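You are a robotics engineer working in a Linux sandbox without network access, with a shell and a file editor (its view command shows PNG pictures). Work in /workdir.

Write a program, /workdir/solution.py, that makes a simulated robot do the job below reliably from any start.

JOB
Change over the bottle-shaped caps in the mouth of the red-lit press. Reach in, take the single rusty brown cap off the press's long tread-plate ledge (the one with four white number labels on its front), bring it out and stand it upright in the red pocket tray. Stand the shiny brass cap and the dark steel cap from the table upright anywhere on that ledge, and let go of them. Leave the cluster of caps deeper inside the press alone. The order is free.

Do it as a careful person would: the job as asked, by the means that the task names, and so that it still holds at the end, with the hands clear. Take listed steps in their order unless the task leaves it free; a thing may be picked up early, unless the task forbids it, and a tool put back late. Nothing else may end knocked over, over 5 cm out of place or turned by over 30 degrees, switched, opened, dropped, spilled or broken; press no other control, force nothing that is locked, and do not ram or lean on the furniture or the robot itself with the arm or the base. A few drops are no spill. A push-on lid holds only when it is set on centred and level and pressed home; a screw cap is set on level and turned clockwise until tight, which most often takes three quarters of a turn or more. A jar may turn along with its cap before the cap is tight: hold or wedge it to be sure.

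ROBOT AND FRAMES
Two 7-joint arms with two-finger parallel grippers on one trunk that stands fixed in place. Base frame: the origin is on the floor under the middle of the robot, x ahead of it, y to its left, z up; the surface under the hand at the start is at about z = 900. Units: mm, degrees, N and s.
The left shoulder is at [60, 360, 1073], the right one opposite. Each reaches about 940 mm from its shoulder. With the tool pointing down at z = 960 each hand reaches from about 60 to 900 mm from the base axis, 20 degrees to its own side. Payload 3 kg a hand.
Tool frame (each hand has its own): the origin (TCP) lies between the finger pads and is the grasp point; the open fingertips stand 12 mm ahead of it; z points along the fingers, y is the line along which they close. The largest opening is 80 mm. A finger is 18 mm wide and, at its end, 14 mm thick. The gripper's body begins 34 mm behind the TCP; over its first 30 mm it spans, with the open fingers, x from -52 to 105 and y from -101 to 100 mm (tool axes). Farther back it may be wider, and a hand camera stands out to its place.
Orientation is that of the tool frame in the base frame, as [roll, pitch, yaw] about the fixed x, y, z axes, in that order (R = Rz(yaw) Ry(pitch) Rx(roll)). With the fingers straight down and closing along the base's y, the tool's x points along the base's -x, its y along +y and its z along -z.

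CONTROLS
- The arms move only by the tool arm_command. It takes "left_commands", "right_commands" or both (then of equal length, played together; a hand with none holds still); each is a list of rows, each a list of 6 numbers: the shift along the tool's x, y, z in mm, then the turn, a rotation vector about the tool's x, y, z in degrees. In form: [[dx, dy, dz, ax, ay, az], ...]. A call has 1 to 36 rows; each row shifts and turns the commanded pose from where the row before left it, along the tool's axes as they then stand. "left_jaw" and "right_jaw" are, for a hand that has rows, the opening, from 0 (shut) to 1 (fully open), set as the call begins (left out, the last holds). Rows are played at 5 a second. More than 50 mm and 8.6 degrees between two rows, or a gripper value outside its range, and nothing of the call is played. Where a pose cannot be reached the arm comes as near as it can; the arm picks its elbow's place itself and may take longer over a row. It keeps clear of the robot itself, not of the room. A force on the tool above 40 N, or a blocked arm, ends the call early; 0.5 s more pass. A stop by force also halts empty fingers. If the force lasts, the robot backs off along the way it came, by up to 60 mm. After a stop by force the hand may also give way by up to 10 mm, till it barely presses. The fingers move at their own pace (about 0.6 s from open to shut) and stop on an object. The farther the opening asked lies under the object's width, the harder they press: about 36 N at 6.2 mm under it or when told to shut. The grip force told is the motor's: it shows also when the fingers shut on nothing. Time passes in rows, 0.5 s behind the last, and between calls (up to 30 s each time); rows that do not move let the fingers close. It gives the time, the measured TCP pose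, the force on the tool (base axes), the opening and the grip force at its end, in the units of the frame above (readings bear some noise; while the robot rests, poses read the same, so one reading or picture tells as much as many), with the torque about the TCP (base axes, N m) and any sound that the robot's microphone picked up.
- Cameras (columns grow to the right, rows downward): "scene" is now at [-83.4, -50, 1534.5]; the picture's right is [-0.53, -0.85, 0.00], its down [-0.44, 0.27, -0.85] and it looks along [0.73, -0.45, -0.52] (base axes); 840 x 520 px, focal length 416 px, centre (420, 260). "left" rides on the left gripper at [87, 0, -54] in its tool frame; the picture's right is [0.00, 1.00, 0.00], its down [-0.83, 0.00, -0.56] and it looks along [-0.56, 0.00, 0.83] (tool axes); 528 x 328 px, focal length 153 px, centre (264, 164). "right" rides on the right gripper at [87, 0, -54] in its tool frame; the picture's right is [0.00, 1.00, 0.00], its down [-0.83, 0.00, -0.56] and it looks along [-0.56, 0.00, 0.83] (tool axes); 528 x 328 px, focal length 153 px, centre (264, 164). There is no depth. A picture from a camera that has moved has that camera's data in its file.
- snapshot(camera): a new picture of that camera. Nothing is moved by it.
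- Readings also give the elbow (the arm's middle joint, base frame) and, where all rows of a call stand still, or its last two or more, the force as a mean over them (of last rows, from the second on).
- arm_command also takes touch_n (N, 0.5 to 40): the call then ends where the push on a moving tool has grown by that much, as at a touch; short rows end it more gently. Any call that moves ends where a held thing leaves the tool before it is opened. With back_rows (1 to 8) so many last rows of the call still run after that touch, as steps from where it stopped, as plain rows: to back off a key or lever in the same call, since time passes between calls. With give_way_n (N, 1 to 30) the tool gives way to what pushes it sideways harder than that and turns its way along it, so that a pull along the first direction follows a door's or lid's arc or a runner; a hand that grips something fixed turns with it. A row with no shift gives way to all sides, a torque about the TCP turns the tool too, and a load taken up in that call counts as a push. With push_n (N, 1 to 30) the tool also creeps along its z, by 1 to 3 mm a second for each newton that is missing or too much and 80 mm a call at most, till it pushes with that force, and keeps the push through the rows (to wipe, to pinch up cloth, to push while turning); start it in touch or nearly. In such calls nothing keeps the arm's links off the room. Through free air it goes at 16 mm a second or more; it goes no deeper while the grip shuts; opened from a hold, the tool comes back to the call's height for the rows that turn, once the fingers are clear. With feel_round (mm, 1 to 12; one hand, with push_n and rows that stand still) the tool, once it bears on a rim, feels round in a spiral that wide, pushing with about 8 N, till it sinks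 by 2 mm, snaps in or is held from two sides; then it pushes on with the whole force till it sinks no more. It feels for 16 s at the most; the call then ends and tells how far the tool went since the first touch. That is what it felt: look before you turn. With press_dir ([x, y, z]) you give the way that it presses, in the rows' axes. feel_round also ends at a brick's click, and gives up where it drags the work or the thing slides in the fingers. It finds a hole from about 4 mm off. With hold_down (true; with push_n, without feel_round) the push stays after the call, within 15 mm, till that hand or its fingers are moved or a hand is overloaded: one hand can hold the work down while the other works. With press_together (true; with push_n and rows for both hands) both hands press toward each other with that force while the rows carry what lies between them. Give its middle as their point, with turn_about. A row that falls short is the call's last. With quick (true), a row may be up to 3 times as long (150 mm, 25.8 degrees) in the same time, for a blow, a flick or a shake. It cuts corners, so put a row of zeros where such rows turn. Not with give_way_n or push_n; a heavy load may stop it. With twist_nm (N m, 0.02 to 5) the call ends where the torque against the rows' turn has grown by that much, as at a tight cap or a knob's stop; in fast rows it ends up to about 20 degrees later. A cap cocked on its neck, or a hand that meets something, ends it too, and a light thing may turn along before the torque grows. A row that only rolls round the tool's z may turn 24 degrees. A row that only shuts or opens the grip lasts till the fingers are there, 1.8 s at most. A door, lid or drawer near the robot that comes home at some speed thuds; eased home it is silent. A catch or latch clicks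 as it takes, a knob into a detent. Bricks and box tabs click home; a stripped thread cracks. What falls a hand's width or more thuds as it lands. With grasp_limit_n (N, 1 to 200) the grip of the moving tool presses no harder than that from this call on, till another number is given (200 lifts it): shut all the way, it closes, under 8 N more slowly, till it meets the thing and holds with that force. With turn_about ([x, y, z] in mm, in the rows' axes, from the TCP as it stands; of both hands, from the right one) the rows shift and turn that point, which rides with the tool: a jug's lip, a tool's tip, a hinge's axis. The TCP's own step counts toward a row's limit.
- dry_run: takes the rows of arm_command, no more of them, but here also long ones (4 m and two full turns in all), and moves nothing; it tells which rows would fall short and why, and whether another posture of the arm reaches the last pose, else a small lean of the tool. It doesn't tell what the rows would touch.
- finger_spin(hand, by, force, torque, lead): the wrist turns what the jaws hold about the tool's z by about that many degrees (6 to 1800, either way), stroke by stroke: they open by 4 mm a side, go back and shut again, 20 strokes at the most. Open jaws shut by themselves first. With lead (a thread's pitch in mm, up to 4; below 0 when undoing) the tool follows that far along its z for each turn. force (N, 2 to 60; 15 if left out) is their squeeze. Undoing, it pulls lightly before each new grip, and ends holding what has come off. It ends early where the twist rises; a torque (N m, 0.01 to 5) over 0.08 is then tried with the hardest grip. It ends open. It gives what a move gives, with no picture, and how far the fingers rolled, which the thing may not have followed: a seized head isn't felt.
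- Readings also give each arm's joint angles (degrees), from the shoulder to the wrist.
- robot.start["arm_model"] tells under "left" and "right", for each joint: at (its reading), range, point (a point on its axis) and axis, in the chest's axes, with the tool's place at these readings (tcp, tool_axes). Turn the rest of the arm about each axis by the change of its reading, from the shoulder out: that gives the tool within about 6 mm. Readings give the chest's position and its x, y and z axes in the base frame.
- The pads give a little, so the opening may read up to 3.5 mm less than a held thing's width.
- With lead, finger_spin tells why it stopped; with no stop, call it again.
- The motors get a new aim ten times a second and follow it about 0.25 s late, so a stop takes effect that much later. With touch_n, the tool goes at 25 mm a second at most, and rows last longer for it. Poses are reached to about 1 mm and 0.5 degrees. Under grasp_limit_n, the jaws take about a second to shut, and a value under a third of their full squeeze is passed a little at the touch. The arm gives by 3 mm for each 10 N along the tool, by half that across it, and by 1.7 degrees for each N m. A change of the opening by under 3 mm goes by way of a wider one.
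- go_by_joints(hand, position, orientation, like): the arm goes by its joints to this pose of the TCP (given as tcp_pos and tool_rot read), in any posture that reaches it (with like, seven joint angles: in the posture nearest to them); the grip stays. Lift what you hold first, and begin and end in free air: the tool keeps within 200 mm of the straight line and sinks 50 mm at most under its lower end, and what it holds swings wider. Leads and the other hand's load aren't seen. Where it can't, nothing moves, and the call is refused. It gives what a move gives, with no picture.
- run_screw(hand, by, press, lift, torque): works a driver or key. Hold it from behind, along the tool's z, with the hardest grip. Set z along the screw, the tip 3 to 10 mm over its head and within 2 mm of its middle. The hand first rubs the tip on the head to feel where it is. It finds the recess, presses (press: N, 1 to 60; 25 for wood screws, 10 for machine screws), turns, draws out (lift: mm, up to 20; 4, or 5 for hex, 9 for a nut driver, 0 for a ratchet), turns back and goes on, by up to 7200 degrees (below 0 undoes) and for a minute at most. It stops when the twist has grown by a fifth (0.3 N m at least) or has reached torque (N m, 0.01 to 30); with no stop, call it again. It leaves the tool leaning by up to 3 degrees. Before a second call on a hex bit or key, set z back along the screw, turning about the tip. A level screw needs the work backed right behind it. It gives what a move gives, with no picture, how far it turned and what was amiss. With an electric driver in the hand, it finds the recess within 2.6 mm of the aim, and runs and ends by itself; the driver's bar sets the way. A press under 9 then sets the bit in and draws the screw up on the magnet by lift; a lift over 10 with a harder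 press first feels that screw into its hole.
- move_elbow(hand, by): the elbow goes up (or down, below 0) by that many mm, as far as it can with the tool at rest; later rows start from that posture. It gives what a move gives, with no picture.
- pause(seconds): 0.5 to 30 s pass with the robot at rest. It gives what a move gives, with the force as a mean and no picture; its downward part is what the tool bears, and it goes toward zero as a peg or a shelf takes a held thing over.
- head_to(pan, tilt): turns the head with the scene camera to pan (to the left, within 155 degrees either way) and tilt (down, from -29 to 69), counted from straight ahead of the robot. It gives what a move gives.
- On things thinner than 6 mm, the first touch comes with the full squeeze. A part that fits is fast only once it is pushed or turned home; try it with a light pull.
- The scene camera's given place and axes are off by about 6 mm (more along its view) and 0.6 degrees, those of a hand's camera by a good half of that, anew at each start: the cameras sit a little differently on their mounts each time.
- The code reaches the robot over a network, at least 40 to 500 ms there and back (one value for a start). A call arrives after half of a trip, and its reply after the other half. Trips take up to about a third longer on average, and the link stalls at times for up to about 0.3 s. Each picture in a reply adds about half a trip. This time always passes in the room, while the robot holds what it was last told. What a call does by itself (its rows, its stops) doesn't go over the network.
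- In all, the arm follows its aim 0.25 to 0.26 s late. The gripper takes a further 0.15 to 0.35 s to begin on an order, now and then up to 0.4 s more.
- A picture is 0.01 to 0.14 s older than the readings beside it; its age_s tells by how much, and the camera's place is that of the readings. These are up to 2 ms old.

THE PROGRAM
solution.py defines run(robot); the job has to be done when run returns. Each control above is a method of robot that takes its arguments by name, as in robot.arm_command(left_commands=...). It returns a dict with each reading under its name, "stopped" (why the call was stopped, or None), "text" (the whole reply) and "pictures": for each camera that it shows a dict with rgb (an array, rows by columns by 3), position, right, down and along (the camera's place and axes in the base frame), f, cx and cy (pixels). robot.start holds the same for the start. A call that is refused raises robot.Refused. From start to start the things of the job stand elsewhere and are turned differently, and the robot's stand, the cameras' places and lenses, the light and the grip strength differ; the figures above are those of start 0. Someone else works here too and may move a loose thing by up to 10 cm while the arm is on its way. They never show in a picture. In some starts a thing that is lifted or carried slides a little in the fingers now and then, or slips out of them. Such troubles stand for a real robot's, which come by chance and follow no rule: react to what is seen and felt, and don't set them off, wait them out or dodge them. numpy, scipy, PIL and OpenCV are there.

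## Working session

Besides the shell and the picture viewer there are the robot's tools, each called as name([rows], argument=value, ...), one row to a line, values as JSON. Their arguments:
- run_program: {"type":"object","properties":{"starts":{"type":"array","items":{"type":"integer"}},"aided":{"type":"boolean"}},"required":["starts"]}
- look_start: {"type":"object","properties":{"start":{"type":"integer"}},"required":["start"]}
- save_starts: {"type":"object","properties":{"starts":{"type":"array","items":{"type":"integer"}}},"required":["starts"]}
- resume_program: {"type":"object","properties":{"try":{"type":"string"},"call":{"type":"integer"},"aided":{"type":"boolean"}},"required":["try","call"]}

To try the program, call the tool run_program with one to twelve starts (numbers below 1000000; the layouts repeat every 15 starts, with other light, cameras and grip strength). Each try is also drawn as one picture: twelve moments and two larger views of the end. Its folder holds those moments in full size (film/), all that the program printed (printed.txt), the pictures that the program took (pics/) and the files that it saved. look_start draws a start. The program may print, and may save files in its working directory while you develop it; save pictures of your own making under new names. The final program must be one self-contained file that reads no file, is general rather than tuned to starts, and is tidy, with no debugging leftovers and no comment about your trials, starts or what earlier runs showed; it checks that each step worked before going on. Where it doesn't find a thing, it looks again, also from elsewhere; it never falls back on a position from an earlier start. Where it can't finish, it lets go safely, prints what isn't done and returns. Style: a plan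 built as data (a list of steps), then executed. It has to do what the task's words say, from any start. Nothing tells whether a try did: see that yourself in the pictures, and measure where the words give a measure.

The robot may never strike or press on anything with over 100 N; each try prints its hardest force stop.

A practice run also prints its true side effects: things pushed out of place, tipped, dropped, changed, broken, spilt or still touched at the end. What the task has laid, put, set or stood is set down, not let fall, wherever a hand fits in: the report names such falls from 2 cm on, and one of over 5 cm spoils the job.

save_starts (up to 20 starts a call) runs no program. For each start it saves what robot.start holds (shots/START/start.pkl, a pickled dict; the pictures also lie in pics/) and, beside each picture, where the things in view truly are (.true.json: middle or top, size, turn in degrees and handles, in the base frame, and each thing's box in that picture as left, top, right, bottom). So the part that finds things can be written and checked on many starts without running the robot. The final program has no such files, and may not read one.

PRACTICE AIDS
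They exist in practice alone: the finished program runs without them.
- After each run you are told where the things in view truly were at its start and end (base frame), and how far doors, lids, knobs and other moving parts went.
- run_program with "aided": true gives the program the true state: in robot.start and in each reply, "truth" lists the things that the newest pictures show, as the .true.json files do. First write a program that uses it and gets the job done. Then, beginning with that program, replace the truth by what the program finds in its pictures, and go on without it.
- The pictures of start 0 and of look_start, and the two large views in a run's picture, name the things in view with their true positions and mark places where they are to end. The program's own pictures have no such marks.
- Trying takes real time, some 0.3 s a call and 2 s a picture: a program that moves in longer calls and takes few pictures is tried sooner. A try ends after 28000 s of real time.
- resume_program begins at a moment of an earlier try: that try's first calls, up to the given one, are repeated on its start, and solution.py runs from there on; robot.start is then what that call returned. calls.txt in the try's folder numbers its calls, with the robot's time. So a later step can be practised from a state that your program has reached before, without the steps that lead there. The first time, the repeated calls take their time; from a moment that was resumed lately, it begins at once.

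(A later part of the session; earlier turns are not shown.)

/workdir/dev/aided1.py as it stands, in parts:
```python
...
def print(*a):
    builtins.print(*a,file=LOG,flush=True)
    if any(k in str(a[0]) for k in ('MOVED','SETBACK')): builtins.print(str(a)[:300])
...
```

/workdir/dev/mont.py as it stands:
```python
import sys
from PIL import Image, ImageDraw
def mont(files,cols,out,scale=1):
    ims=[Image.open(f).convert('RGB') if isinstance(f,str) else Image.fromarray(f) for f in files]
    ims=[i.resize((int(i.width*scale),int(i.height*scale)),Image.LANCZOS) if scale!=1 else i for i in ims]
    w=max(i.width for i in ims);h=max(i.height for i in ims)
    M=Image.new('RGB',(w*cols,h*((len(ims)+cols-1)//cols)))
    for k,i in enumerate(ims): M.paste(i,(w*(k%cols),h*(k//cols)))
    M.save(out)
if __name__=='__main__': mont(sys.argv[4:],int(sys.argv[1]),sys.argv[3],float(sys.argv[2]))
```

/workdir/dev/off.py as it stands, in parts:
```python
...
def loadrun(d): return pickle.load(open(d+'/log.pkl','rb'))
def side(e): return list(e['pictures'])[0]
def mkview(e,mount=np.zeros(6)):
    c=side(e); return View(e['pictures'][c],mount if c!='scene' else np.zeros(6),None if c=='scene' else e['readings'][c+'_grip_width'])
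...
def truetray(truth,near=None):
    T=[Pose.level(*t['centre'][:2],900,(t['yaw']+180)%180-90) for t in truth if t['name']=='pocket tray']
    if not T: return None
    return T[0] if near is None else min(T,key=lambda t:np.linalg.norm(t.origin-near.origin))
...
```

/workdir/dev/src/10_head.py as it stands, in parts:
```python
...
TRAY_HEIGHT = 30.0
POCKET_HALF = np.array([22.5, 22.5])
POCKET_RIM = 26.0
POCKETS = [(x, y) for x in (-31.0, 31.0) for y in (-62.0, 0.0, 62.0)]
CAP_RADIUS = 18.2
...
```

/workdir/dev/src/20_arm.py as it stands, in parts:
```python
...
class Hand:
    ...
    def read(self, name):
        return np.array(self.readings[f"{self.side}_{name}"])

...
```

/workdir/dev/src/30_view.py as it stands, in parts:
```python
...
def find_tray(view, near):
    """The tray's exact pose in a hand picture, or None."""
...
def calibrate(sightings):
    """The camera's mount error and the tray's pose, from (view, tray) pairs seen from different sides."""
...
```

```bash
cd /workdir/dev; cat src/20_arm.py
```

```text
# ------------------------------------------------- kinematics and planning

# Balls (x, y, z, radius) that cover the open gripper, its camera and the wrist, in the tool frame.
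HAND_BALLS = np.array(
    [(x, y, z, 12) for x in (-40, -8, 24) for y in np.linspace(-89, 89, 9) for z in (-50, -75, -100)]
    + [(0, side * y, z, radius) for side in (-1, 1) for y, z, radius in ((47, 3, 12), (52, -14, 13), (58, -30, 14))]
    + [(87, 0, -56, 24), (55, 0, -72, 20), (0, 0, -135, 60), (0, 0, -190, 55), (0, 0, -235, 55)], float)


class Arm:
    """Kinematics of one arm, for many postures at once (joint angles in radians)."""

    def __init__(self, model, chest):
        self.at = np.radians(model["at"])
        self.low, self.high = np.radians(model["range"]).T
        self.points = np.array(model["point"]) + chest
        self.axes = unit(np.array(model["axis"]))
        self.tcp = np.array(model["tcp"]) + chest
        self.tool = Rotation.from_matrix(np.transpose(model["tool_axes"])).as_matrix()
        self.shoulder = self.points[0]

    def forward(self, q):
        """TCP, tool axes, and each joint's point and axis."""
        q = np.atleast_2d(q)
        turn, shift = np.tile(np.eye(3), (len(q), 1, 1)), np.zeros((len(q), 3))
        points, axes = [], []
        for point, axis, angle in zip(self.points, self.axes, (q - self.at).T[..., None, None]):
            points.append(turn @ point + shift)
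            axes.append(turn @ axis)
            cross = np.cross(np.eye(3), axis)
            turn = turn @ (np.eye(3) + np.sin(angle) * cross + (1 - np.cos(angle)) * (cross @ cross))
            shift = points[-1] - turn @ point
        return turn @ self.tcp + shift, turn @ self.tool, np.stack(points, 1), np.stack(axes, 1)

    def pose(self, q):
        tcp, tool, _, _ = self.forward(q)
        return Pose(tcp[0], tool[0])

    def solve(self, origins, tool_axes, seeds, rounds=30):
        """The postures near the seeds that reach the poses, and which of them do."""
        q = np.array(seeds, float, ndmin=2)
        for _ in range(rounds):
            tcp, tool, points, axes = self.forward(q)
            turn = Rotation.from_matrix(tool_axes @ tool.transpose(0, 2, 1)).as_rotvec()
            error = np.hstack([(origins - tcp) / 300, turn])
            effect = np.concatenate([np.cross(axes, tcp[:, None] - points) / 300, axes], 2)
            damped = effect.transpose(0, 2, 1) @ effect + 1e-3 * np.eye(6)
            step = (effect @ np.linalg.solve(damped, error[..., None]))[..., 0]
            step *= 0.5 / np.maximum(0.5, np.abs(step).max(1, keepdims=True))
            q = np.clip(q + step, self.low + 0.05, self.high - 0.05)
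        return q, np.linalg.norm(error, axis=1) < 4e-3

    def leeway(self, q):
        """Degrees to the nearest joint limit or to a stretched elbow."""
        limits = np.minimum(q - self.low, self.high - q).min(1)
        return np.minimum(np.degrees(limits), np.degrees(q[:, 3]) - 30)

    def balls(self, q, carried=None):
        """Centres and radii of balls that cover the hand, what it carries, and the links."""
        tcp, tool, points, axes = self.forward(q)
        on_tool = HAND_BALLS
        if carried is not None:
            on_cap = [(*(carried.foot + carried.axis * height), CAP_RADIUS + 3) for height in (12, 36, 60)]
            on_tool = np.vstack([on_tool, on_cap])
        elbow, wrist, hinge = points[:, 3], points[:, 4], axes[:, 5]
        links = [elbow + (wrist - elbow) * part for part in (0, 0.25, 0.5, 0.75, 1)]
        links += [wrist + 70 * hinge, wrist - 70 * hinge]
        centres = np.hstack([tcp[:, None] + on_tool[:, :3] @ tool.transpose(0, 2, 1), np.stack(links, 1)])
        return centres, np.r_[on_tool[:, 3], [70] * 5, [58] * 2]

    def as_boxes(self, q):
        """This arm as obstacles for the other one."""
        centres, radii = self.balls(q)
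        _, _, points, _ = self.forward(q)
        parts = [(centre, radius) for centre, radius in zip(centres[0], radii) if radius > 20]
        parts += [((self.shoulder + points[0, 3]) / 2, 75), (self.pose(q).out_of([0, 0, -50]), 100)]
        return [Box(Pose(centre, np.eye(3)), np.full(3, 0.9 * radius)) for centre, radius in parts]

    def pedestal(self):
        return Box.within(Pose(self.shoulder, np.eye(3)), (-90, -80, -400), (70, 80, 70))


class Planner:
    """Finds postures and ways for one arm among obstacles."""
    SEEDS = np.random.default_rng(0).uniform(
        np.radians([-80, -30, -50, 40, -90, 10, -200]), np.radians([80, 50, 50, 150, 90, 130, 100]), (24, 7))
    TRAVEL_WEIGHTS = np.array([1.0, 1.0, 1.0, 0.5, 0.7, 0.3, 0.2])
    DETOURS = [(0, 80), (-80, 80), (0, 160), (-80, 160), (-160, 160), (80, 160), (-80, 260), (-200, 260), (80, 260)]

    def __init__(self, arm, obstacles):
        self.arm = arm
        self.obstacles = obstacles

    def clearance(self, q, carried=None):
        centres, radii = self.arm.balls(q, carried)
        return np.min([(box.distance(centres) - radii).min(1) for box in self.obstacles], 0)

    def posture_cost(self, q, now):
        _, _, points, _ = self.arm.forward(q)
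        low_elbow = np.maximum(self.arm.shoulder[2] + 150 - points[:, 3, 2], 0)
        twisted = np.maximum(np.degrees(np.abs(q[:, [0, 2, 4]])) - 60, 0).sum(1)
        cramped = np.maximum(22 - self.arm.leeway(q), 0)
        return 4 * np.abs(q - now) @ self.TRAVEL_WEIGHTS + 0.1 * low_elbow + 0.15 * twisted + 1.5 * cramped

    def rank(self, routes, now, penalties=0.0, least_gap=3.0):
        """The routes that can be followed, best first, as (cost, index, first posture).

        A route is a list of tool poses, followed in straight lines; all are equally long.
        """
        origins = np.array([[pose.origin for pose in route] for route in routes])
        axes = np.array([[pose.axes for pose in route] for route in routes])
        seeds = np.vstack([now, self.SEEDS])
        index = np.repeat(np.arange(len(routes)), len(seeds))
        q, reached = self.arm.solve(origins[index, -1], axes[index, -1], np.tile(seeds, (len(routes), 1)))
        cost = np.where(reached, self.posture_cost(q, now), np.inf).reshape(len(routes), -1)
        keep = (np.argsort(cost, 1)[:, :3] + len(seeds) * np.arange(len(routes))[:, None]).ravel()
        keep = keep[reached[keep]]
        if not len(keep):
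            return []
        q, index = q[keep], index[keep]
        cost, gap, good = self.posture_cost(q, now), self.clearance(q), self.arm.leeway(q) > 6
        for leg in range(origins.shape[1] - 1, 0, -1):
            for part in (1 / 3, 2 / 3, 1):
                origin = origins[index, leg] * (1 - part) + origins[index, leg - 1] * part
                q, reached = self.arm.solve(origin, axes[index, leg - 1], q, 8)
                good &= reached & (self.arm.leeway(q) > 6)
                gap = np.minimum(gap, self.clearance(q))
        cost += 1.5 * np.maximum(22 - gap, 0) + np.broadcast_to(penalties, len(routes))[index]
        return [(cost[k], index[k], q[k]) for k in np.argsort(cost) if good[k] and gap[k] >= least_gap]

    def way(self, start, goal, carried=None):
        """Postures that lead from start to goal clear of the obstacles, or None."""
        ends = self.clearance(np.array([start, goal]), carried)
        wanted = min(35.0, ends.min() - 4)
        part = np.linspace(0, 1, 25)[:, None]

        def clear(postures):
            legs = [a + (b - a) * part for a, b in zip(postures, postures[1:])]
            return self.clearance(np.vstack(legs), carried).min() >= wanted

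        def pushed(q, by):
            pose = self.arm.pose(q).shifted([by[0], 0, by[1]])
            q, reached = self.arm.solve(pose.origin, pose.axes, q)
            return q[0] if reached[0] else None

        if clear([start, goal]):
            return [goal]
        for shares in ([0.5], [0.3], [0.7], [0.25, 0.75], [0.0, 0.5, 1.0]):
            for detour in self.DETOURS:
                between = [pushed(start + (goal - start) * share, detour) for share in shares]
                if all(q is not None for q in between) and clear([start, *between, goal]):
                    return [*between, goal]
        return None


# ------------------------------------------------------------ robot's hand

class Hand:
    """One arm of the real robot: moves that are checked, and its latest readings."""
    STILL = [0.0] * 6

    def __init__(self, robot, side):
        self.robot, self.side = robot, side
        self.readings = robot.start
        self.arm = Arm(robot.start["arm_model"][side], np.array(robot.start["chest position"]))

    def read(self, name):
        return np.array(self.readings[f"{self.side}_{name}"])

    @property
    def pose(self):
        return Pose(self.read("tcp_pos"), Rotation.from_euler("xyz", self.read("tool_rot"), degrees=True).as_matrix())

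    @property
    def joints(self):
        return np.radians(self.read("joint angles"))

    @property
    def holds_cap(self):
        return abs(self.read("grip_width") - 2 * CAP_RADIUS) < 4.5

    def rest(self):
        self.readings = self.robot.pause(seconds=0.5)

    def play(self, rows, **options):
        """Plays rows; tells whether they were stopped early."""
        self.readings = self.robot.arm_command(**{f"{self.side}_commands": rows}, **options)
        return self.readings["stopped"] is not None

    def set_jaw(self, opening):
        self.play([self.STILL] * 5, **{f"{self.side}_jaw": opening})

    def rows_to(self, goal, step):
        now = self.pose
        shift = goal.origin - now.origin
        turn = Rotation.from_matrix(now.axes.T @ goal.axes).as_rotvec()
        count = int(np.clip(np.ceil(max(np.linalg.norm(shift) / step, np.degrees(np.linalg.norm(turn)) / 5)), 1, 34))
        axes = [now.axes @ Rotation.from_rotvec(turn * k / count).as_matrix() for k in range(count)]
        return [np.r_[shift @ at / count, np.degrees(turn) / count].tolist() for at in axes]

    def glide(self, goal, step=20.0):
        """Goes in a straight line."""
        if self.play(self.rows_to(goal, step) + [self.STILL] * 2):
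            raise Setback(self.readings["stopped"])
        if np.linalg.norm(self.pose.origin - goal.origin) > 6:
            raise Setback("the arm fell short of its aim")

    def lower(self, depth):
        """Goes down gently till it touches; tells whether it did."""
        return self.play(self.rows_to(self.pose.shifted(-depth * UP), 2.0), touch_n=3.0)

    def swing(self, goal):
        """Goes by its joints to a posture, in pieces so that it keeps to the planned way."""
        start = self.joints
        pieces = int(np.ceil(np.abs(goal - start).max() / np.radians(100)))
        for piece in range(1, pieces + 1):
            q = start + (goal - start) * piece / pieces
            pose = self.arm.pose(q)
            try:
                self.readings = self.robot.go_by_joints(
                    hand=self.side, position=pose.origin.tolist(), like=np.degrees(q).tolist(),
                    orientation=Rotation.from_matrix(pose.axes).as_euler("xyz", degrees=True).tolist())
            except self.robot.Refused as refusal:
                raise Setback(f"a move was refused: {refusal}") from refusal
            if self.readings["stopped"] is not None:
                raise Setback(self.readings["stopped"])
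```

```bash
cd /workdir/dev; cat src/30_view.py; cat off.py; cat aided1.py
```

```text
# ---------------------------------------------------------------- pictures

class View:
    """A picture, its camera, and what of it the gripper hides.

    mount is the camera's error on its mount: a shift and a turn in the camera's own axes.
    """

    def __init__(self, picture, mount=np.zeros(6), opening=None):
        self.rgb = np.asarray(picture["rgb"], np.float32)[..., :3]
        axes = np.column_stack([picture["right"], picture["down"], picture["along"]])
        self.nominal = Pose(np.array(picture["position"], float), Rotation.from_matrix(axes).as_matrix())
        self.focal = picture["f"]
        self.centre = np.array([picture["cx"], picture["cy"]]) - 0.5
        self.remount(mount)
        self.clear = np.ones(self.rgb.shape[:2], np.float32)
        if opening is not None:
            self.hide_gripper(opening)

    def remount(self, mount):
        self.mount = np.array(mount)
        turn = Rotation.from_rotvec(mount[3:], degrees=True).as_matrix()
        self.camera = Pose(self.nominal.out_of(mount[:3]), self.nominal.axes @ turn)

    def hide_gripper(self, opening):
        tool = Pose(self.nominal.out_of(HAND_CAMERA.into(np.zeros(3))), self.nominal.axes @ HAND_CAMERA.axes.T)
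        margin = 1.0 if self.mount.any() else 4.0
        for side in (-1, 1):
            for sections in zip(FINGER, FINGER[1:]):
                self.hide(tool.out_of([(x * (wide + margin), side * (opening / 2 + y), z)
                                       for z, inner, outer, wide in sections
                                       for x in (-1, 1) for y in (inner - margin, outer + margin)]))
        palm_edge = self.project(tool.out_of([25 + margin, 0, -34]))[1]
        self.clear[int(palm_edge):] = 0

    def hide(self, points):
        cv2.fillConvexPoly(self.clear, cv2.convexHull(np.round(self.project(points)).astype(np.int32)), 0)

    def project(self, points):
        """Pixels of points; those behind the camera land far outside the picture."""
        local = self.camera.into(points)
        depth = local[..., 2:]
        return np.where(depth > 1, self.centre + self.focal * local[..., :2] / np.maximum(depth, 1), -1e4)

    def rays(self, pixels):
        flat = (np.asarray(pixels, float) - self.centre) / self.focal
        return np.concatenate([flat, np.ones_like(flat[..., :1])], -1) @ self.camera.axes.T

    def on_level(self, pixels, z):
        rays = self.rays(pixels)
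        return self.camera.origin + rays * (z - self.camera.origin[2]) / np.minimum(rays[..., 2:], -1e-3)

    def shows(self, points):
        return sample(self.clear, self.project(points)) > 0.99


def sample(image, pixels):
    """The image's values at fractional pixels; zero outside it."""
    coordinates = np.moveaxis(pixels[..., ::-1], -1, 0)
    if image.ndim == 2:
        return map_coordinates(image, coordinates, order=1, prefilter=False)
    return np.stack([sample(layer, pixels) for layer in np.moveaxis(image, -1, 0)], -1)


def blur(image, sigma):
    return cv2.GaussianBlur(image, (0, 0), sigma)


def level_grid(middle, reach, step, z):
    """Points of a level square, indexed by x and y."""
    ticks = np.arange(-reach, reach + step / 2, step)
    x, y = np.meshgrid(middle[0] + ticks, middle[1] + ticks, indexing="ij")
    return np.stack([x, y, np.full_like(x, z)], -1)


def rectangle(middle, half, z, spacing, inset):
    """Points along the sides of a level rectangle, with the sides' directions."""
    points, directions = [], []
    for along, across in ((0, 1), (1, 0)):
        run = half[along] - inset
        for side in (-1, 1):
            for offset in np.linspace(-run, run, int(2 * run / spacing) + 1):
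                point = np.array([*middle, z], float)
                point[along] += offset
                point[across] += side * half[across]
                points.append(point)
                directions.append(np.eye(3)[along])
    return np.array(points), np.array(directions)


def trace_lines(view, response, points, directions, reach):
    """Where a response peaks across model lines: the pixels, the lines' normals, and which were found."""
    pixels = view.project(points)
    along = unit(view.project(points + directions) - pixels + 1e-9)
    normals = along[:, ::-1] * [1, -1]
    offsets = np.arange(-reach, reach + 0.01, 0.25)
    probes = pixels[:, None] + normals[:, None] * offsets[:, None]
    values = np.mean([response(probes + slide * along[:, None], normals[:, None]) for slide in (-1, 0, 1)], 0)
    best = np.argmax(values, 1)
    weights = np.maximum(values - 0.5 * values.max(1, keepdims=True), 0)
    weights *= np.abs(offsets - offsets[best][:, None]) < 1.6
    centres = weights @ offsets / (weights.sum(1) + 1e-9)
    found = (best > 0) & (best < len(offsets) - 1) & (values.max(1) > 0.04) & (sample(view.clear, probes).min(1) > 0.99)
    return pixels + normals * centres[:, None], normals, found


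def robust_fit(residuals, start, spread, noise=0.3):
    """Least squares that ignores stray residuals; spread is how far each value may be expected from zero."""
    values = np.array(start, float)
    for width in (8, 5, 3, 2, 2):
        now = residuals(values) / noise
        slopes = np.column_stack([(residuals(values + 0.01 * e) / noise - now) / 0.01 for e in np.eye(len(values))])
        weighted = slopes / (1 + (now[:, None] / width) ** 2)
        values -= np.linalg.solve(weighted.T @ slopes + np.diag(spread ** -2.0), weighted.T @ now + values / spread ** 2)
    return values


# -------------------------------------------------------------------- tray

TRAY_RIMS = [np.vstack(part) for part in zip(*[rectangle(pocket, POCKET_HALF, POCKET_RIM, 4, 4) for pocket in POCKETS])]
MOUNT_SPREAD = np.array([4.0, 4.0, 6.0, 0.6, 0.6, 0.6])


def redness(view):
    """1 on the tray's red, 0 on the grey table."""
    red, green, blue = np.moveaxis(blur(view.rgb, 0.8) + 4, -1, 0)
    return np.clip((np.log(red / np.maximum(green, blue)) - 0.3) / 0.25, 0, 1)


def spot_tray(view):
    """The rough place of the red tray in a picture from afar, or None."""
    grid = level_grid((400, 0), 1000, 5, TABLE_Z + 15)[120:270]
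    pixels = view.project(grid)
    red = (sample(redness(view) * view.clear, pixels) > 0.5).astype(np.uint8)
    red = cv2.morphologyEx(red, cv2.MORPH_OPEN, np.ones((5, 5), np.uint8))
    count, labels, stats, _ = cv2.connectedComponentsWithStats(red)
    detail = sample(np.abs(blur(view.rgb[..., 0], 0.7) - blur(view.rgb[..., 0], 2.5)) / (view.rgb[..., 0] + 20), pixels)
    blobs = [labels == k for k in range(1, count) if 350 < stats[k, cv2.CC_STAT_AREA] < 2200]
    blobs = [blob for blob in blobs if detail[blob].mean() > 0.04]
    if not blobs:
        return None
    middle = grid[max(blobs, key=np.sum)].mean(0)
    return Pose.level(middle[0], middle[1], TABLE_Z, 0)


def match_tray(view, near):
    """The tray's pose to a few mm, from the pattern of its rims within reach of a place, or None."""
    step, size = 2.0, 70
    grid = level_grid(near.origin, 290, step, TABLE_Z + POCKET_RIM)
    pixels = view.project(grid)
    red, clear = sample(redness(view), pixels), sample(view.clear, pixels) > 0.99
    bright = np.log(sample(view.rgb[..., 0], pixels) + 8)
    ridges = np.clip(blur(bright, 0.7) - blur(bright, 2.0), -0.15, 0.15) * red * clear
    paint = (red - 0.5) * clear
    patch = level_grid((0, 0), size * step, step, 0)
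    best = (-np.inf, None)
    for yaw in np.arange(-90, 90, 3.0):
        local = np.abs(patch @ about_z(yaw))[..., :2]
        off_rim = np.min([np.abs(np.abs(local - pocket).max(-1) - POCKET_HALF[0]) for pocket in POCKETS], 0)
        rims = np.exp(-(off_rim / 2.5) ** 2)
        inside = (local < TRAY_BODY_HALF).all(-1)
        score = (cv2.matchTemplate(np.float32(ridges), np.float32(rims / rims.sum() / 0.15), cv2.TM_CCORR)
                 + cv2.matchTemplate(np.float32(paint), np.float32(inside / inside.sum()), cv2.TM_CCORR))
        row, column = np.unravel_index(np.argmax(score), score.shape)
        if score[row, column] > best[0]:
            best = (score[row, column], Pose.level(*grid[row + size, column + size, :2], TABLE_Z, yaw))
    return best[1] if best[0] > 0.2 else None


def trace_rims(view, tray, reach):
    bright = np.log(blur(view.rgb @ np.float32([0.6, 0.3, 0.1]), 0.5) + 8)

    def ridge(pixels, normals):
        flanks = sample(bright, pixels + 2 * normals) + sample(bright, pixels - 2 * normals)
        return sample(bright, pixels) - flanks / 2

    points, directions = TRAY_RIMS
    pixels, normals, found = trace_lines(view, ridge, tray.out_of(points), directions @ tray.axes.T, reach)
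    return points[found], pixels[found], normals[found]


def rim_errors(view, tray, traced):
    points, pixels, normals = traced
    return ((view.project(tray.out_of(points)) - pixels) * normals).sum(1)


def nudged(pose, change):
    return Pose(pose.origin + [change[0], change[1], 0], about_z(change[2]) @ pose.axes)


def find_tray(view, near):
    """The tray's exact pose in a hand picture, or None."""
    tray = match_tray(view, near)
    if tray is None:
        return None
    for reach in (4, 2.5):
        traced = trace_rims(view, tray, reach)
        change = robust_fit(lambda v: rim_errors(view, nudged(tray, v), traced), np.zeros(3), np.array([9.0, 9.0, 5.0]))
        tray = nudged(tray, change)
    tolerance = 0.7 if view.mount.any() else 2.0
    return tray if np.sum(np.abs(rim_errors(view, tray, traced)) < tolerance) > 60 else None


def calibrate(sightings):
    """The camera's mount error and the tray's pose, from (view, tray) pairs seen from different sides."""
    traces = [(view, trace_rims(view, tray, 4)) for view, tray in sightings]
    tray, values = sightings[-1][1], np.zeros(9)

    def errors(trial):
        moved = nudged(tray, trial[6:])
        for view, _ in traces:
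            view.remount(trial[:6])
        return np.concatenate([rim_errors(view, moved, traced) for view, traced in traces])

    for (view, traced), (_, seen) in zip(traces, sightings):
        if abs(seen.yaw - tray.yaw) > 90:
            traced[0][:, :2] *= -1
    for _ in range(2):
        values = robust_fit(errors, values, np.r_[MOUNT_SPREAD, 20, 20, 5])
        errors(values)
        traces = [(view, trace_rims(view, nudged(tray, values[6:]), 2.5)) for view, _ in traces]
    return values[:6], nudged(tray, values[6:]), np.median(np.abs(errors(values)))


import sys,pickle,glob,numpy as np,time,os
sys.path.insert(0,'/workdir/dev')
from mont import mont
from PIL import Image
for f in sorted(glob.glob('/workdir/dev/src/*.py')): exec(compile(open(f).read(),f,'exec'))
np.set_printoptions(suppress=True,linewidth=200,precision=2)
NAMES={'rusty':'rusty cap','brass':'brass master cap','steel':'stock steel cap'}
def loadrun(d): return pickle.load(open(d+'/log.pkl','rb'))
def side(e): return list(e['pictures'])[0]
def mkview(e,mount=np.zeros(6)):
    c=side(e); return View(e['pictures'][c],mount if c!='scene' else np.zeros(6),None if c=='scene' else e['readings'][c+'_grip_width'])
def toolpose(e):
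    c=side(e); return Pose(np.array(e['readings'][c+'_tcp_pos']),Rotation.from_euler('xyz',e['readings'][c+'_tool_rot'],degrees=True).as_matrix())
def truetray(truth,near=None):
    T=[Pose.level(*t['centre'][:2],900,(t['yaw']+180)%180-90) for t in truth if t['name']=='pocket tray']
    if not T: return None
    return T[0] if near is None else min(T,key=lambda t:np.linalg.norm(t.origin-near.origin))
def trueledge(truth):
    return [Pose.level(*t['top'],t['yaw']+90) for t in truth if t['name']=='tread plate ledge'][0]
import pickle,builtins
LOG=open('log.txt','w')
def print(*a):
    builtins.print(*a,file=LOG,flush=True)
    if any(k in str(a[0]) for k in ('MOVED','SETBACK')): builtins.print(str(a)[:300])
NAMES={'rusty':'rusty cap','brass':'brass master cap','steel':'stock steel cap'}
class Aided:
    def __init__(s,robot):
        s.robot=robot; s.log=[]; s.caps={}; s.held=None
        s.take(robot.start); s.log.append(dict(tag='start',pictures=robot.start['pictures'],truth=robot.start['truth']))
        side='left' if s.tray.origin[1]>0 else 'right'
        s.hand=Hand(robot,side); s.other=Hand(robot,'right' if side=='left' else 'left')
    def take(s,o):
        for t in o.get('truth',[]):
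            if t['name']=='tread plate ledge': s.ledge=Pose.level(*t['top'],t['yaw']+90)
            if t['name']=='pocket tray':
                tr=Pose.level(*t['centre'][:2],900,t['yaw']+90)
                if not hasattr(s,'tray') or np.linalg.norm(tr.origin-s.tray.origin)<130:
                    if hasattr(s,'tray') and np.linalg.norm(tr.origin-s.tray.origin)>3: print('  TRAY MOVED',s.tray.origin,tr.origin,s.hand.readings['clock'])
                    s.tray=tr
            for k,n in NAMES.items():
                if t['name']==n and not (t['centre'][0]>1000 and t['centre'][2]<1100):
                    c=Cap(np.array(t['centre'])-39*UP,UP.copy()); c.tilt=t['tilt']
                    if k in s.caps and k!=s.held and np.linalg.norm(c.foot-s.caps[k].foot)>3: print('  MOVED',k,s.caps[k].foot,t,s.hand.readings['clock'])
                    s.caps[k]=c
                    if k==s.held: print('  held',k,s.hand.pose.into(np.array(t['centre'])).round(1),t['tilt'],s.hand.read('grip_width'),s.hand.read('wrist_force'))
    def look(s,tag,cam=None):
        if not cam: s.hand.rest()
        o=s.robot.snapshot(camera=cam or s.hand.side); print(tag,s.hand.readings['clock'],s.hand.pose.origin,np.degrees(s.hand.joints).round()); s.take(o)
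        s.log.append(dict(tag=tag,pictures=o['pictures'],truth=o['truth'],readings={k:v for k,v in s.hand.readings.items() if k not in('pictures','truth')},held=s.held))
    def planner(s,but=None):
        ob=furniture(s.ledge)+s.other.arm.as_boxes(s.other.joints)+[s.hand.arm.pedestal(),s.other.arm.pedestal(),Box.within(s.tray,(*-TRAY_HALF,0),(*TRAY_HALF,30))]
        return Planner(s.hand.arm,ob+[Box.around(c) for k,c in s.caps.items() if k!=but])
    def go(s,routes,pen=0.,but=None,carried=None):
        P=s.planner(but)
        for cost,i,q in P.rank(routes,s.hand.joints,pen)[:8]:
            w=s.planner(s.held).way(s.hand.joints,q,carried)
            if w:
                print('   go',round(cost,1),i,len(w))
                for q in w: s.hand.swing(q)
                return i
        raise Setback('no way')
def viewing(target,az,dist,dip):
    R=tilted(az,90-dip+34-12)
    eye=target-dist*(np.cos(np.radians(dip))*heading(az)-np.sin(np.radians(dip))*UP)
    return Pose(eye-R@[87,0,-54],R)
def run(robot):
    s=Aided(robot); h=s.hand
    try:
        sg=1 if s.other.side=='left' else -1
        if s.other.pose.origin[1]*sg<400: s.other.glide(Pose(np.array([280,450.*sg,1400]),s.other.pose.axes),40)
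        a=s.tray.origin[:2]-[-80,0]
        robot.head_to(pan=float(np.degrees(np.arctan2(s.tray.origin[1]+330,900))),tilt=35); s.look('head','scene')
        for az,d,dip in [(180,330,88),(110,210,85),(250,210,85),(180,190,65)]:
            offs=[0,10,-10,20,-20,35,-35]
            s.go([[viewing(s.tray.origin,az+o,d,dip)] for o in offs],np.abs(offs)*.5); s.look('tray')
        for dy,az in [(-140,0),(-330,0)]:
            s.go([[viewing(s.ledge.out_of([-20,dy,0]),az,330,50)]]); s.look('ledge')
        for kind in ['rusty','brass','steel']:
            def pickroutes(cap):
                out=[];pen=[]
                for t in (45,50,55,60):
                    for az in range(0,360,10):
                        R=tilted(az,t); g=Pose(cap.foot+45*UP,R)
                        hv=g.shifted(-70*heading(az)+80*UP); out.append([hv,g,g.shifted(42*UP),hv]); pen.append(abs(t-47)*.5)
                return out,pen
            for attempt in range(3):
                cap=s.caps[kind]; routes,pen=pickroutes(cap); i=s.go(routes,pen,kind); s.look('hover '+kind)
                if np.linalg.norm(s.caps[kind].foot-cap.foot)>3: continue
                h.glide(routes[i][1],15); s.look('around '+kind)
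                if np.linalg.norm(s.caps[kind].foot-cap.foot)<3: break
                h.glide(routes[i][0])
            tilt=(45,50,55,60)[i//36]
            h.set_jaw(0); s.held=kind; held=cap.into(routes[i][1]); print('tilt',tilt,'az',i%36*10)
            h.glide(routes[i][2],15); h.glide(routes[i][3],20); s.look('lifted '+kind)
            def placeroutes():
                if kind=='rusty':
                    spots=[s.tray.out_of([x,y,6]) for x,y in POCKETS]
                else:
                    spots=[s.ledge.out_of([-15,y,0]) for y in range(-400,100,40)]
                    spots=[p for p in spots if all(np.linalg.norm(p-c.foot)>135 for k,c in s.caps.items() if k!=kind)]
                out=[];pen=[]
                for p in spots:
                    for az in (range(0,360,15) if kind=='rusty' else range(-30,31,10)):
                        R=tilted(az,tilt); g=Pose(p-R@held.foot,R)
                        out.append([g.shifted(-75*heading(az)+110*UP),g.shifted(45*UP),g]); pen.append(0)
                return out,pen
            for attempt in range(3):
                tr=s.tray.origin; routes,pen=placeroutes(); i=s.go(routes,pen,kind,held); s.look('before '+kind)
                if kind=='rusty' and np.linalg.norm(s.tray.origin-tr)>2: continue
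                h.glide(routes[i][1],20); s.look('above '+kind)
                if kind!='rusty' or np.linalg.norm(s.tray.origin-tr)<2: break
                h.glide(routes[i][0])
            print('touch',h.lower(55),h.pose.origin-routes[i][2].origin,h.read('wrist_force')); s.look('down '+kind)
            h.set_jaw(1); s.look('open '+kind); s.held=None
            R=h.pose.axes; back=unit(R[:,2]*[1,1,0]); h.glide(h.pose.shifted(-70*back+80*UP)); s.look('after '+kind)
    except Setback as e:
        print('SETBACK',e,h.readings['clock'],h.pose.origin,s.held);print(h.readings['text']); s.held=None; s.look('fail'); s.look('fail','scene')
        for k in range(3): robot.pause(seconds=2); 
        s.look('fail','scene')
    finally: pickle.dump(s.log,open('log.pkl','wb'))
```

```bash
cd /workdir/dev; cat mont.py; cat > t1.py <<'E'
exec(open('/workdir/dev/off.py').read())
L=loadrun('/workdir/runs/006_start3')
print([e['tag'] for e in L])
ims=[e['pictures'][side(e)]['rgb'] for e in L[2:] ]
mont(ims[:12],3,'/tmp/a.png',1.0)
mont(ims[12:],4,'/tmp/b.png',0.9)
E
python t1.py
```

```text
import sys
from PIL import Image, ImageDraw
def mont(files,cols,out,scale=1):
    ims=[Image.open(f).convert('RGB') if isinstance(f,str) else Image.fromarray(f) for f in files]
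    ims=[i.resize((int(i.width*scale),int(i.height*scale)),Image.LANCZOS) if scale!=1 else i for i in ims]
    w=max(i.width for i in ims);h=max(i.height for i in ims)
    M=Image.new('RGB',(w*cols,h*((len(ims)+cols-1)//cols)))
    for k,i in enumerate(ims): M.paste(i,(w*(k%cols),h*(k//cols)))
    M.save(out)
if __name__=='__main__': mont(sys.argv[4:],int(sys.argv[1]),sys.argv[3],float(sys.argv[2]))
['start', 'head', 'tray', 'tray', 'tray', 'tray', 'ledge', 'ledge', 'hover rusty', 'around rusty', 'lifted rusty', 'before rusty', 'above rusty', 'down rusty', 'open rusty', 'after rusty', 'hover brass', 'around brass', 'lifted brass', 'before brass', 'above brass', 'down brass', 'open brass', 'after brass', 'hover steel', 'around steel', 'lifted steel', 'before steel', 'above steel', 'down steel', 'open steel', 'after steel']
```

View /tmp/a.png

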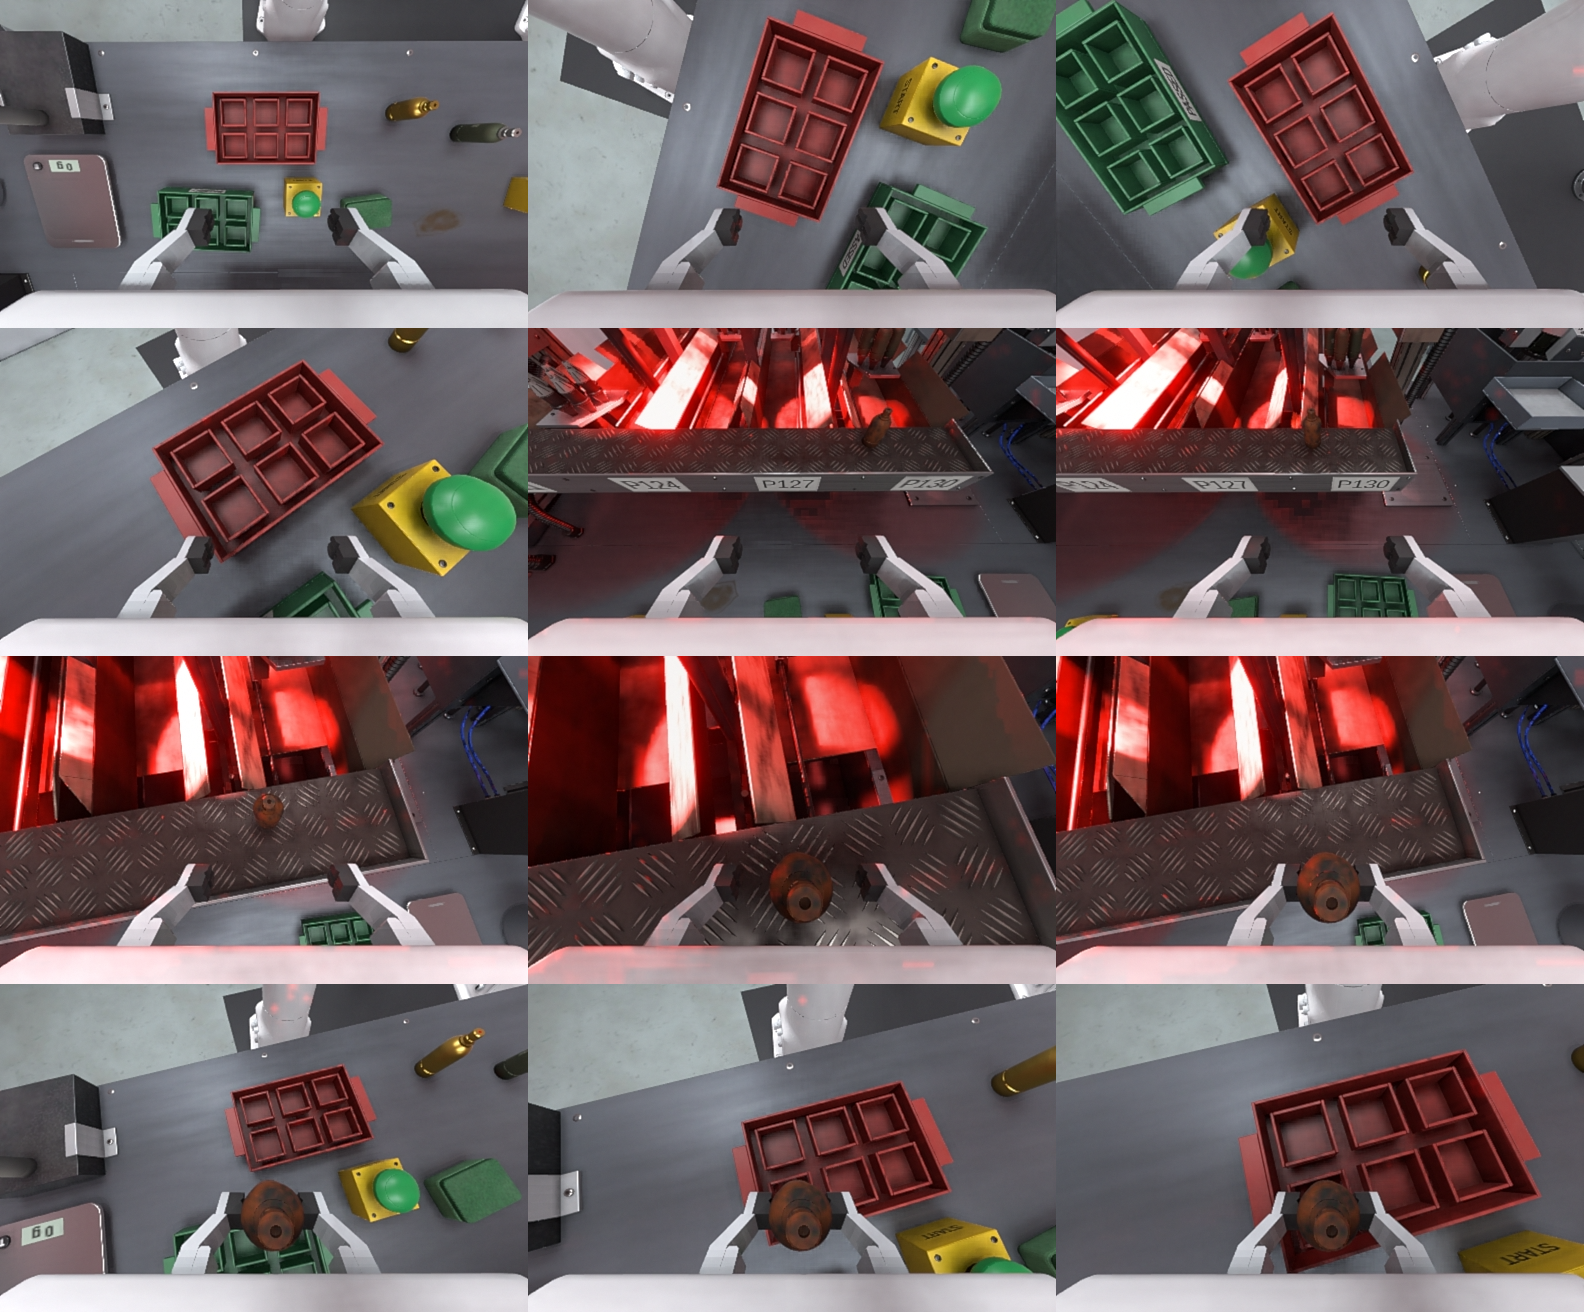

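View /tmp/b.png

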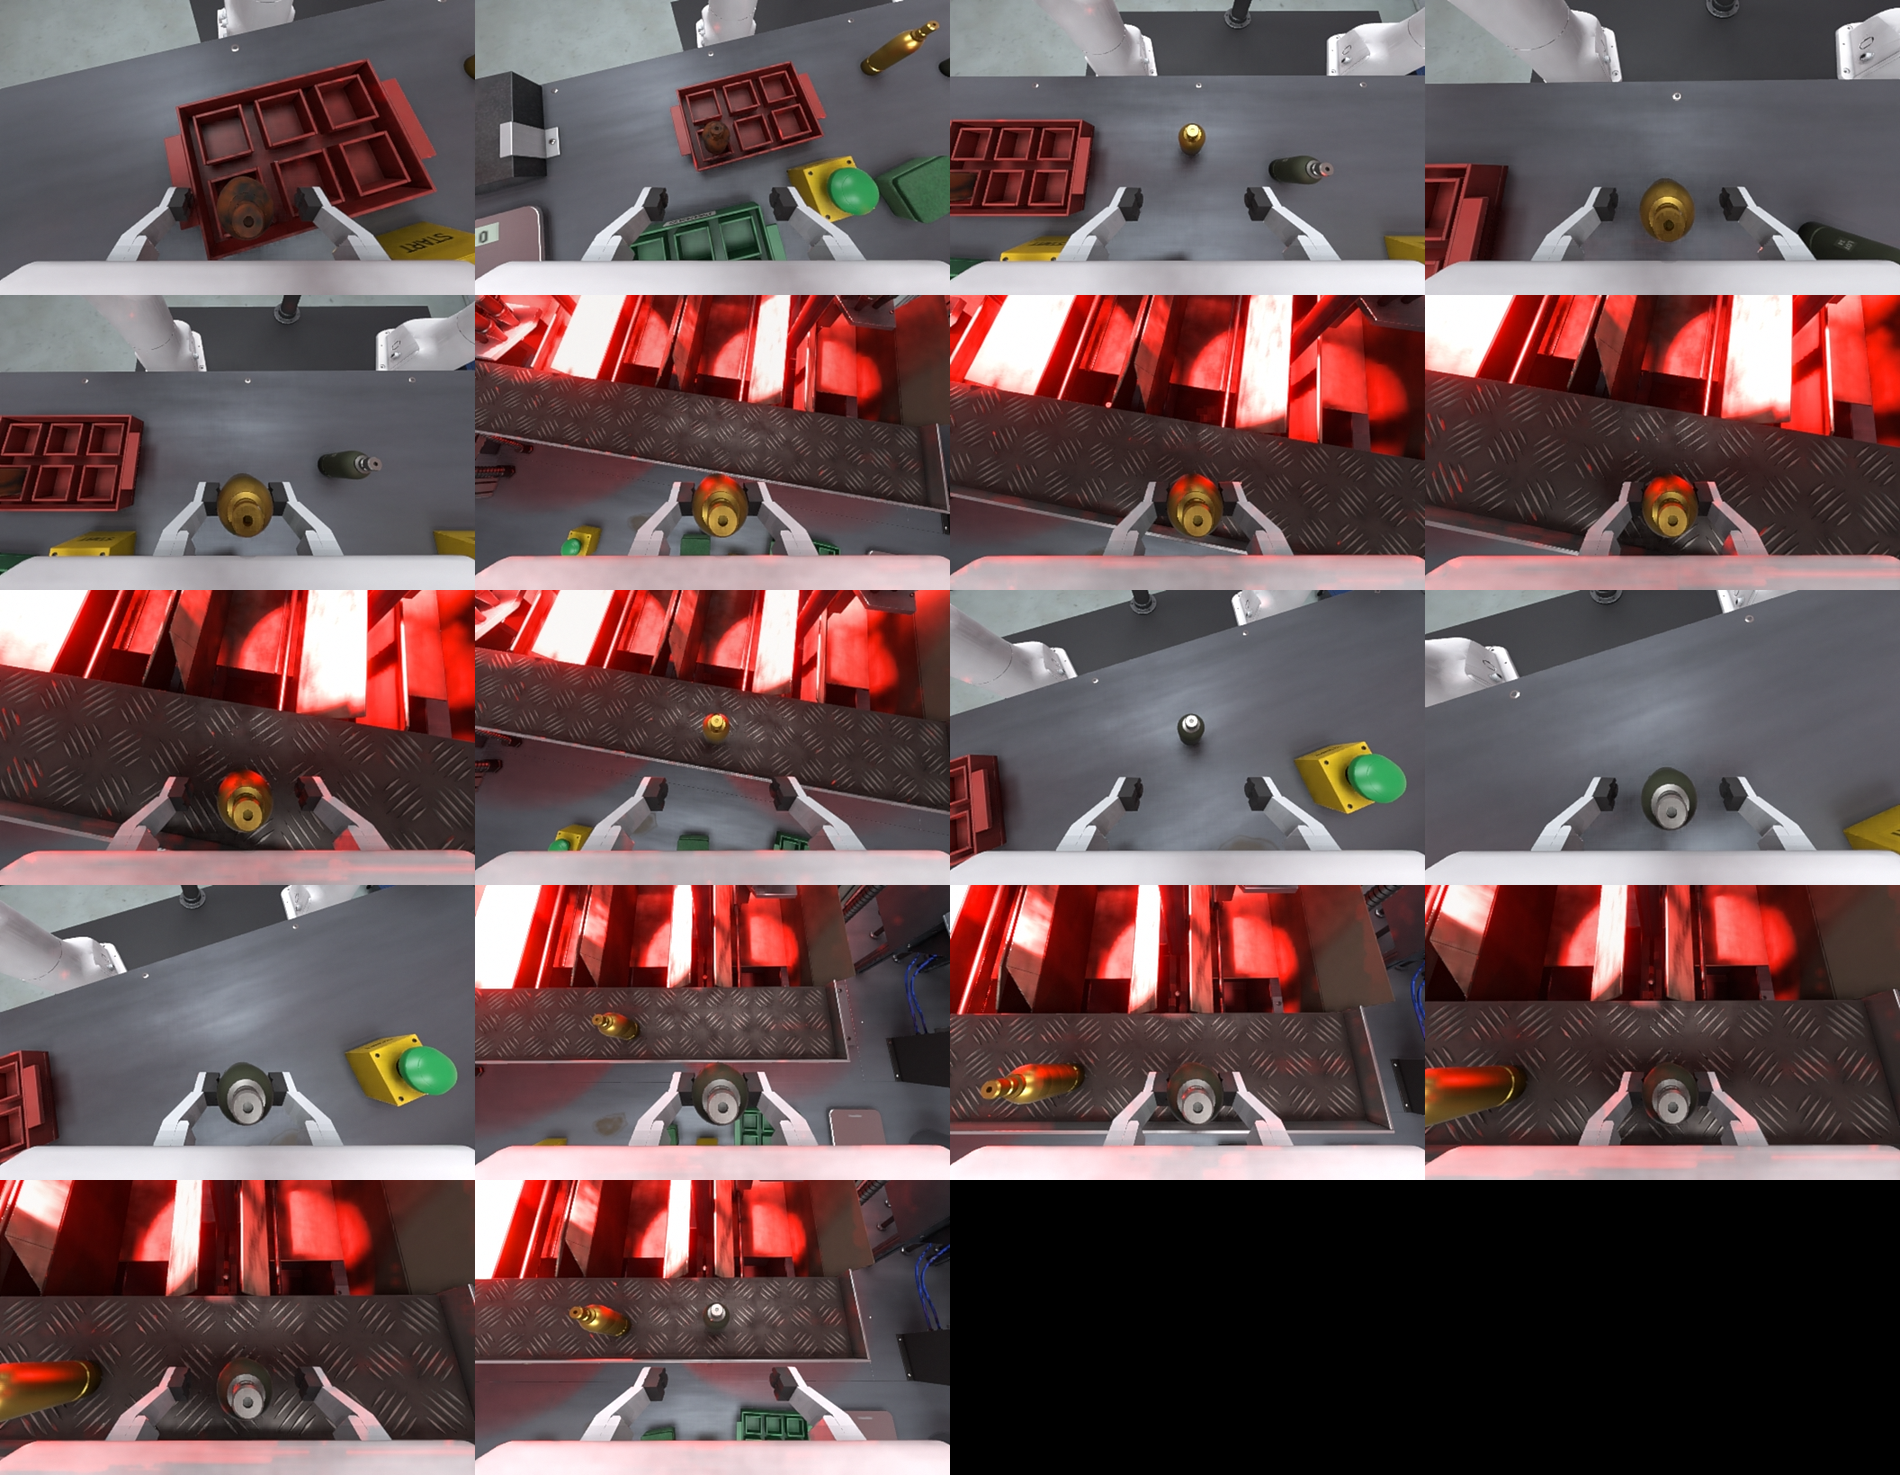

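```bash
cd /workdir/dev; python - <<'E'
import re
s=open('src/10_head.py').read()
s=s.replace("POCKET_HALF = np.array([22.5, 22.5])","POCKET_HALF = np.array([23.3, 23.3])").replace("POCKET_RIM = 26.0","POCKET_RIM = 26.5")
s=s.replace("for x in (-31.0, 31.0) for y in (-62.0, 0.0, 62.0)","for x in (-31.7, 31.7) for y in (-63.5, 0.0, 63.5)")
open('src/10_head.py','w').write(s)
E
cat > calib_all.py <<'E'
exec(open('/workdir/dev/off.py').read())
out={}
for d in sorted(glob.glob('/workdir/runs/00[56]_start*')):
    if not os.path.exists(d+'/log.pkl'): continue
    L=loadrun(d); tr=truetray(L[0]['truth'])
    S=[]
    for e in L:
        if e['tag']=='tray':
            v=mkview(e); tt=truetray(e['truth'],tr); t=find_tray(v,tt)
            if t is not None: S.append((v,t,tt))
    S=[s for s in S if np.linalg.norm(s[2].origin-S[-1][2].origin)<2]
    m,t,r=calibrate([(v,t) for v,t,_ in S]); out[d]=m
    print(d[-11:],len(S),m,t.origin-S[-1][2].origin,round(r,2))
pickle.dump(out,open('mounts.pkl','wb')); print(np.mean(list(out.values()),0),np.std(list(out.values()),0))
E
python calib_all.py; cat /workdir/runs/006_start3/pics/*right.json | head -c 600
```

```text
/005_start0 4 [-1.37  2.95 -2.6   0.04 -0.45 -0.24] [-0.59 -0.2   0.  ] 0.11
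/005_start6 3 [ 1.05  2.68 -1.41  0.02 -0.03  0.39] [-1.3  -0.59  0.  ] 0.14
/006_start1 1 [-0.   -0.51 -5.17 -0.22 -0.01  0.  ] [1.54 3.34 0.  ] 0.12
006_start10 4 [-3.6   1.55 -5.78 -0.02 -0.44 -0.28] [-0.32 -0.45  0.  ] 0.1
006_start11 4 [ 1.77 -0.74 -3.43 -0.07 -0.06  0.02] [-0.03  0.69  0.  ] 0.1
006_start13 1 [ 0.05 -0.31 -3.26 -0.12  0.1  -0.02] [1.25 0.69 0.  ] 0.07
/006_start2 1 [ 0.02 -0.06 -0.38 -0.21 -0.11  0.02] [ 0.92 -0.25  0.  ] 0.1
/006_start3 4 [-4.25  0.2  -4.26 -0.29 -0.14  0.01] [0.14 0.63 0.  ] 0.12
/006_start4 4 [ 0.91 -0.28  4.47 -0.25 -0.02 -0.11] [0.58 0.85 0.  ] 0.13
/006_start5 4 [-0.63 -0.2  -8.3  -0.02 -0.21  0.14] [-0.59 -0.86  0.  ] 0.11
/006_start6 1 [ 0.04 -0.19 -2.03  0.09  0.13 -0.03] [-3.94 -0.4   0.  ] 0.15
/006_start7 4 [ 2.95  0.43  1.88  0.01  0.31 -0.54] [0.43 0.75 0.  ] 0.11
/006_start8 4 [-0.29  0.91 -3.21  0.02  0.06  0.25] [ 0.7  -1.27  0.  ] 0.13
/006_start9 4 [-3.31  0.17 -4.   -0.08 -0.05 -0.19] [-0.15  0.58  0.  ] 0.1
[-0.48  0.47 -2.68 -0.08 -0.07 -0.04] [1.98 1.11 3.07 0.12 0.2  0.22]
{"position": [283.7, -312.5, 1506.9], "right": [-0.0004, 1.0, -0.0008], "down": [0.8265, 0.0008, 0.563], "along": [0.563, -0.0004, -0.8265], "f": 153.2, "cx": 264.0, "cy": 164.0, "age_s": 0.125}{"position": [357.8, -428.8, 1229.7], "right": [-0.003, 1.0, 0.001], "down": [0.9837, 0.0028, 0.1795], "along": [0.1795, 0.0015, -0.9837], "f": 153.2, "cx": 264.0, "cy": 164.0, "age_s": 0.12}{"position": [352.4, -446.9, 1109.4], "right": [0.9397, 0.3419, 0.0007], "down": [0.339, -0.9323, 0.1259], "along": [0.0437, -0.1181, -0.9921], "f": 153.2, "cx": 264.0, "cy": 164.0, "age_s": 0.102}{"position": [355.
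```

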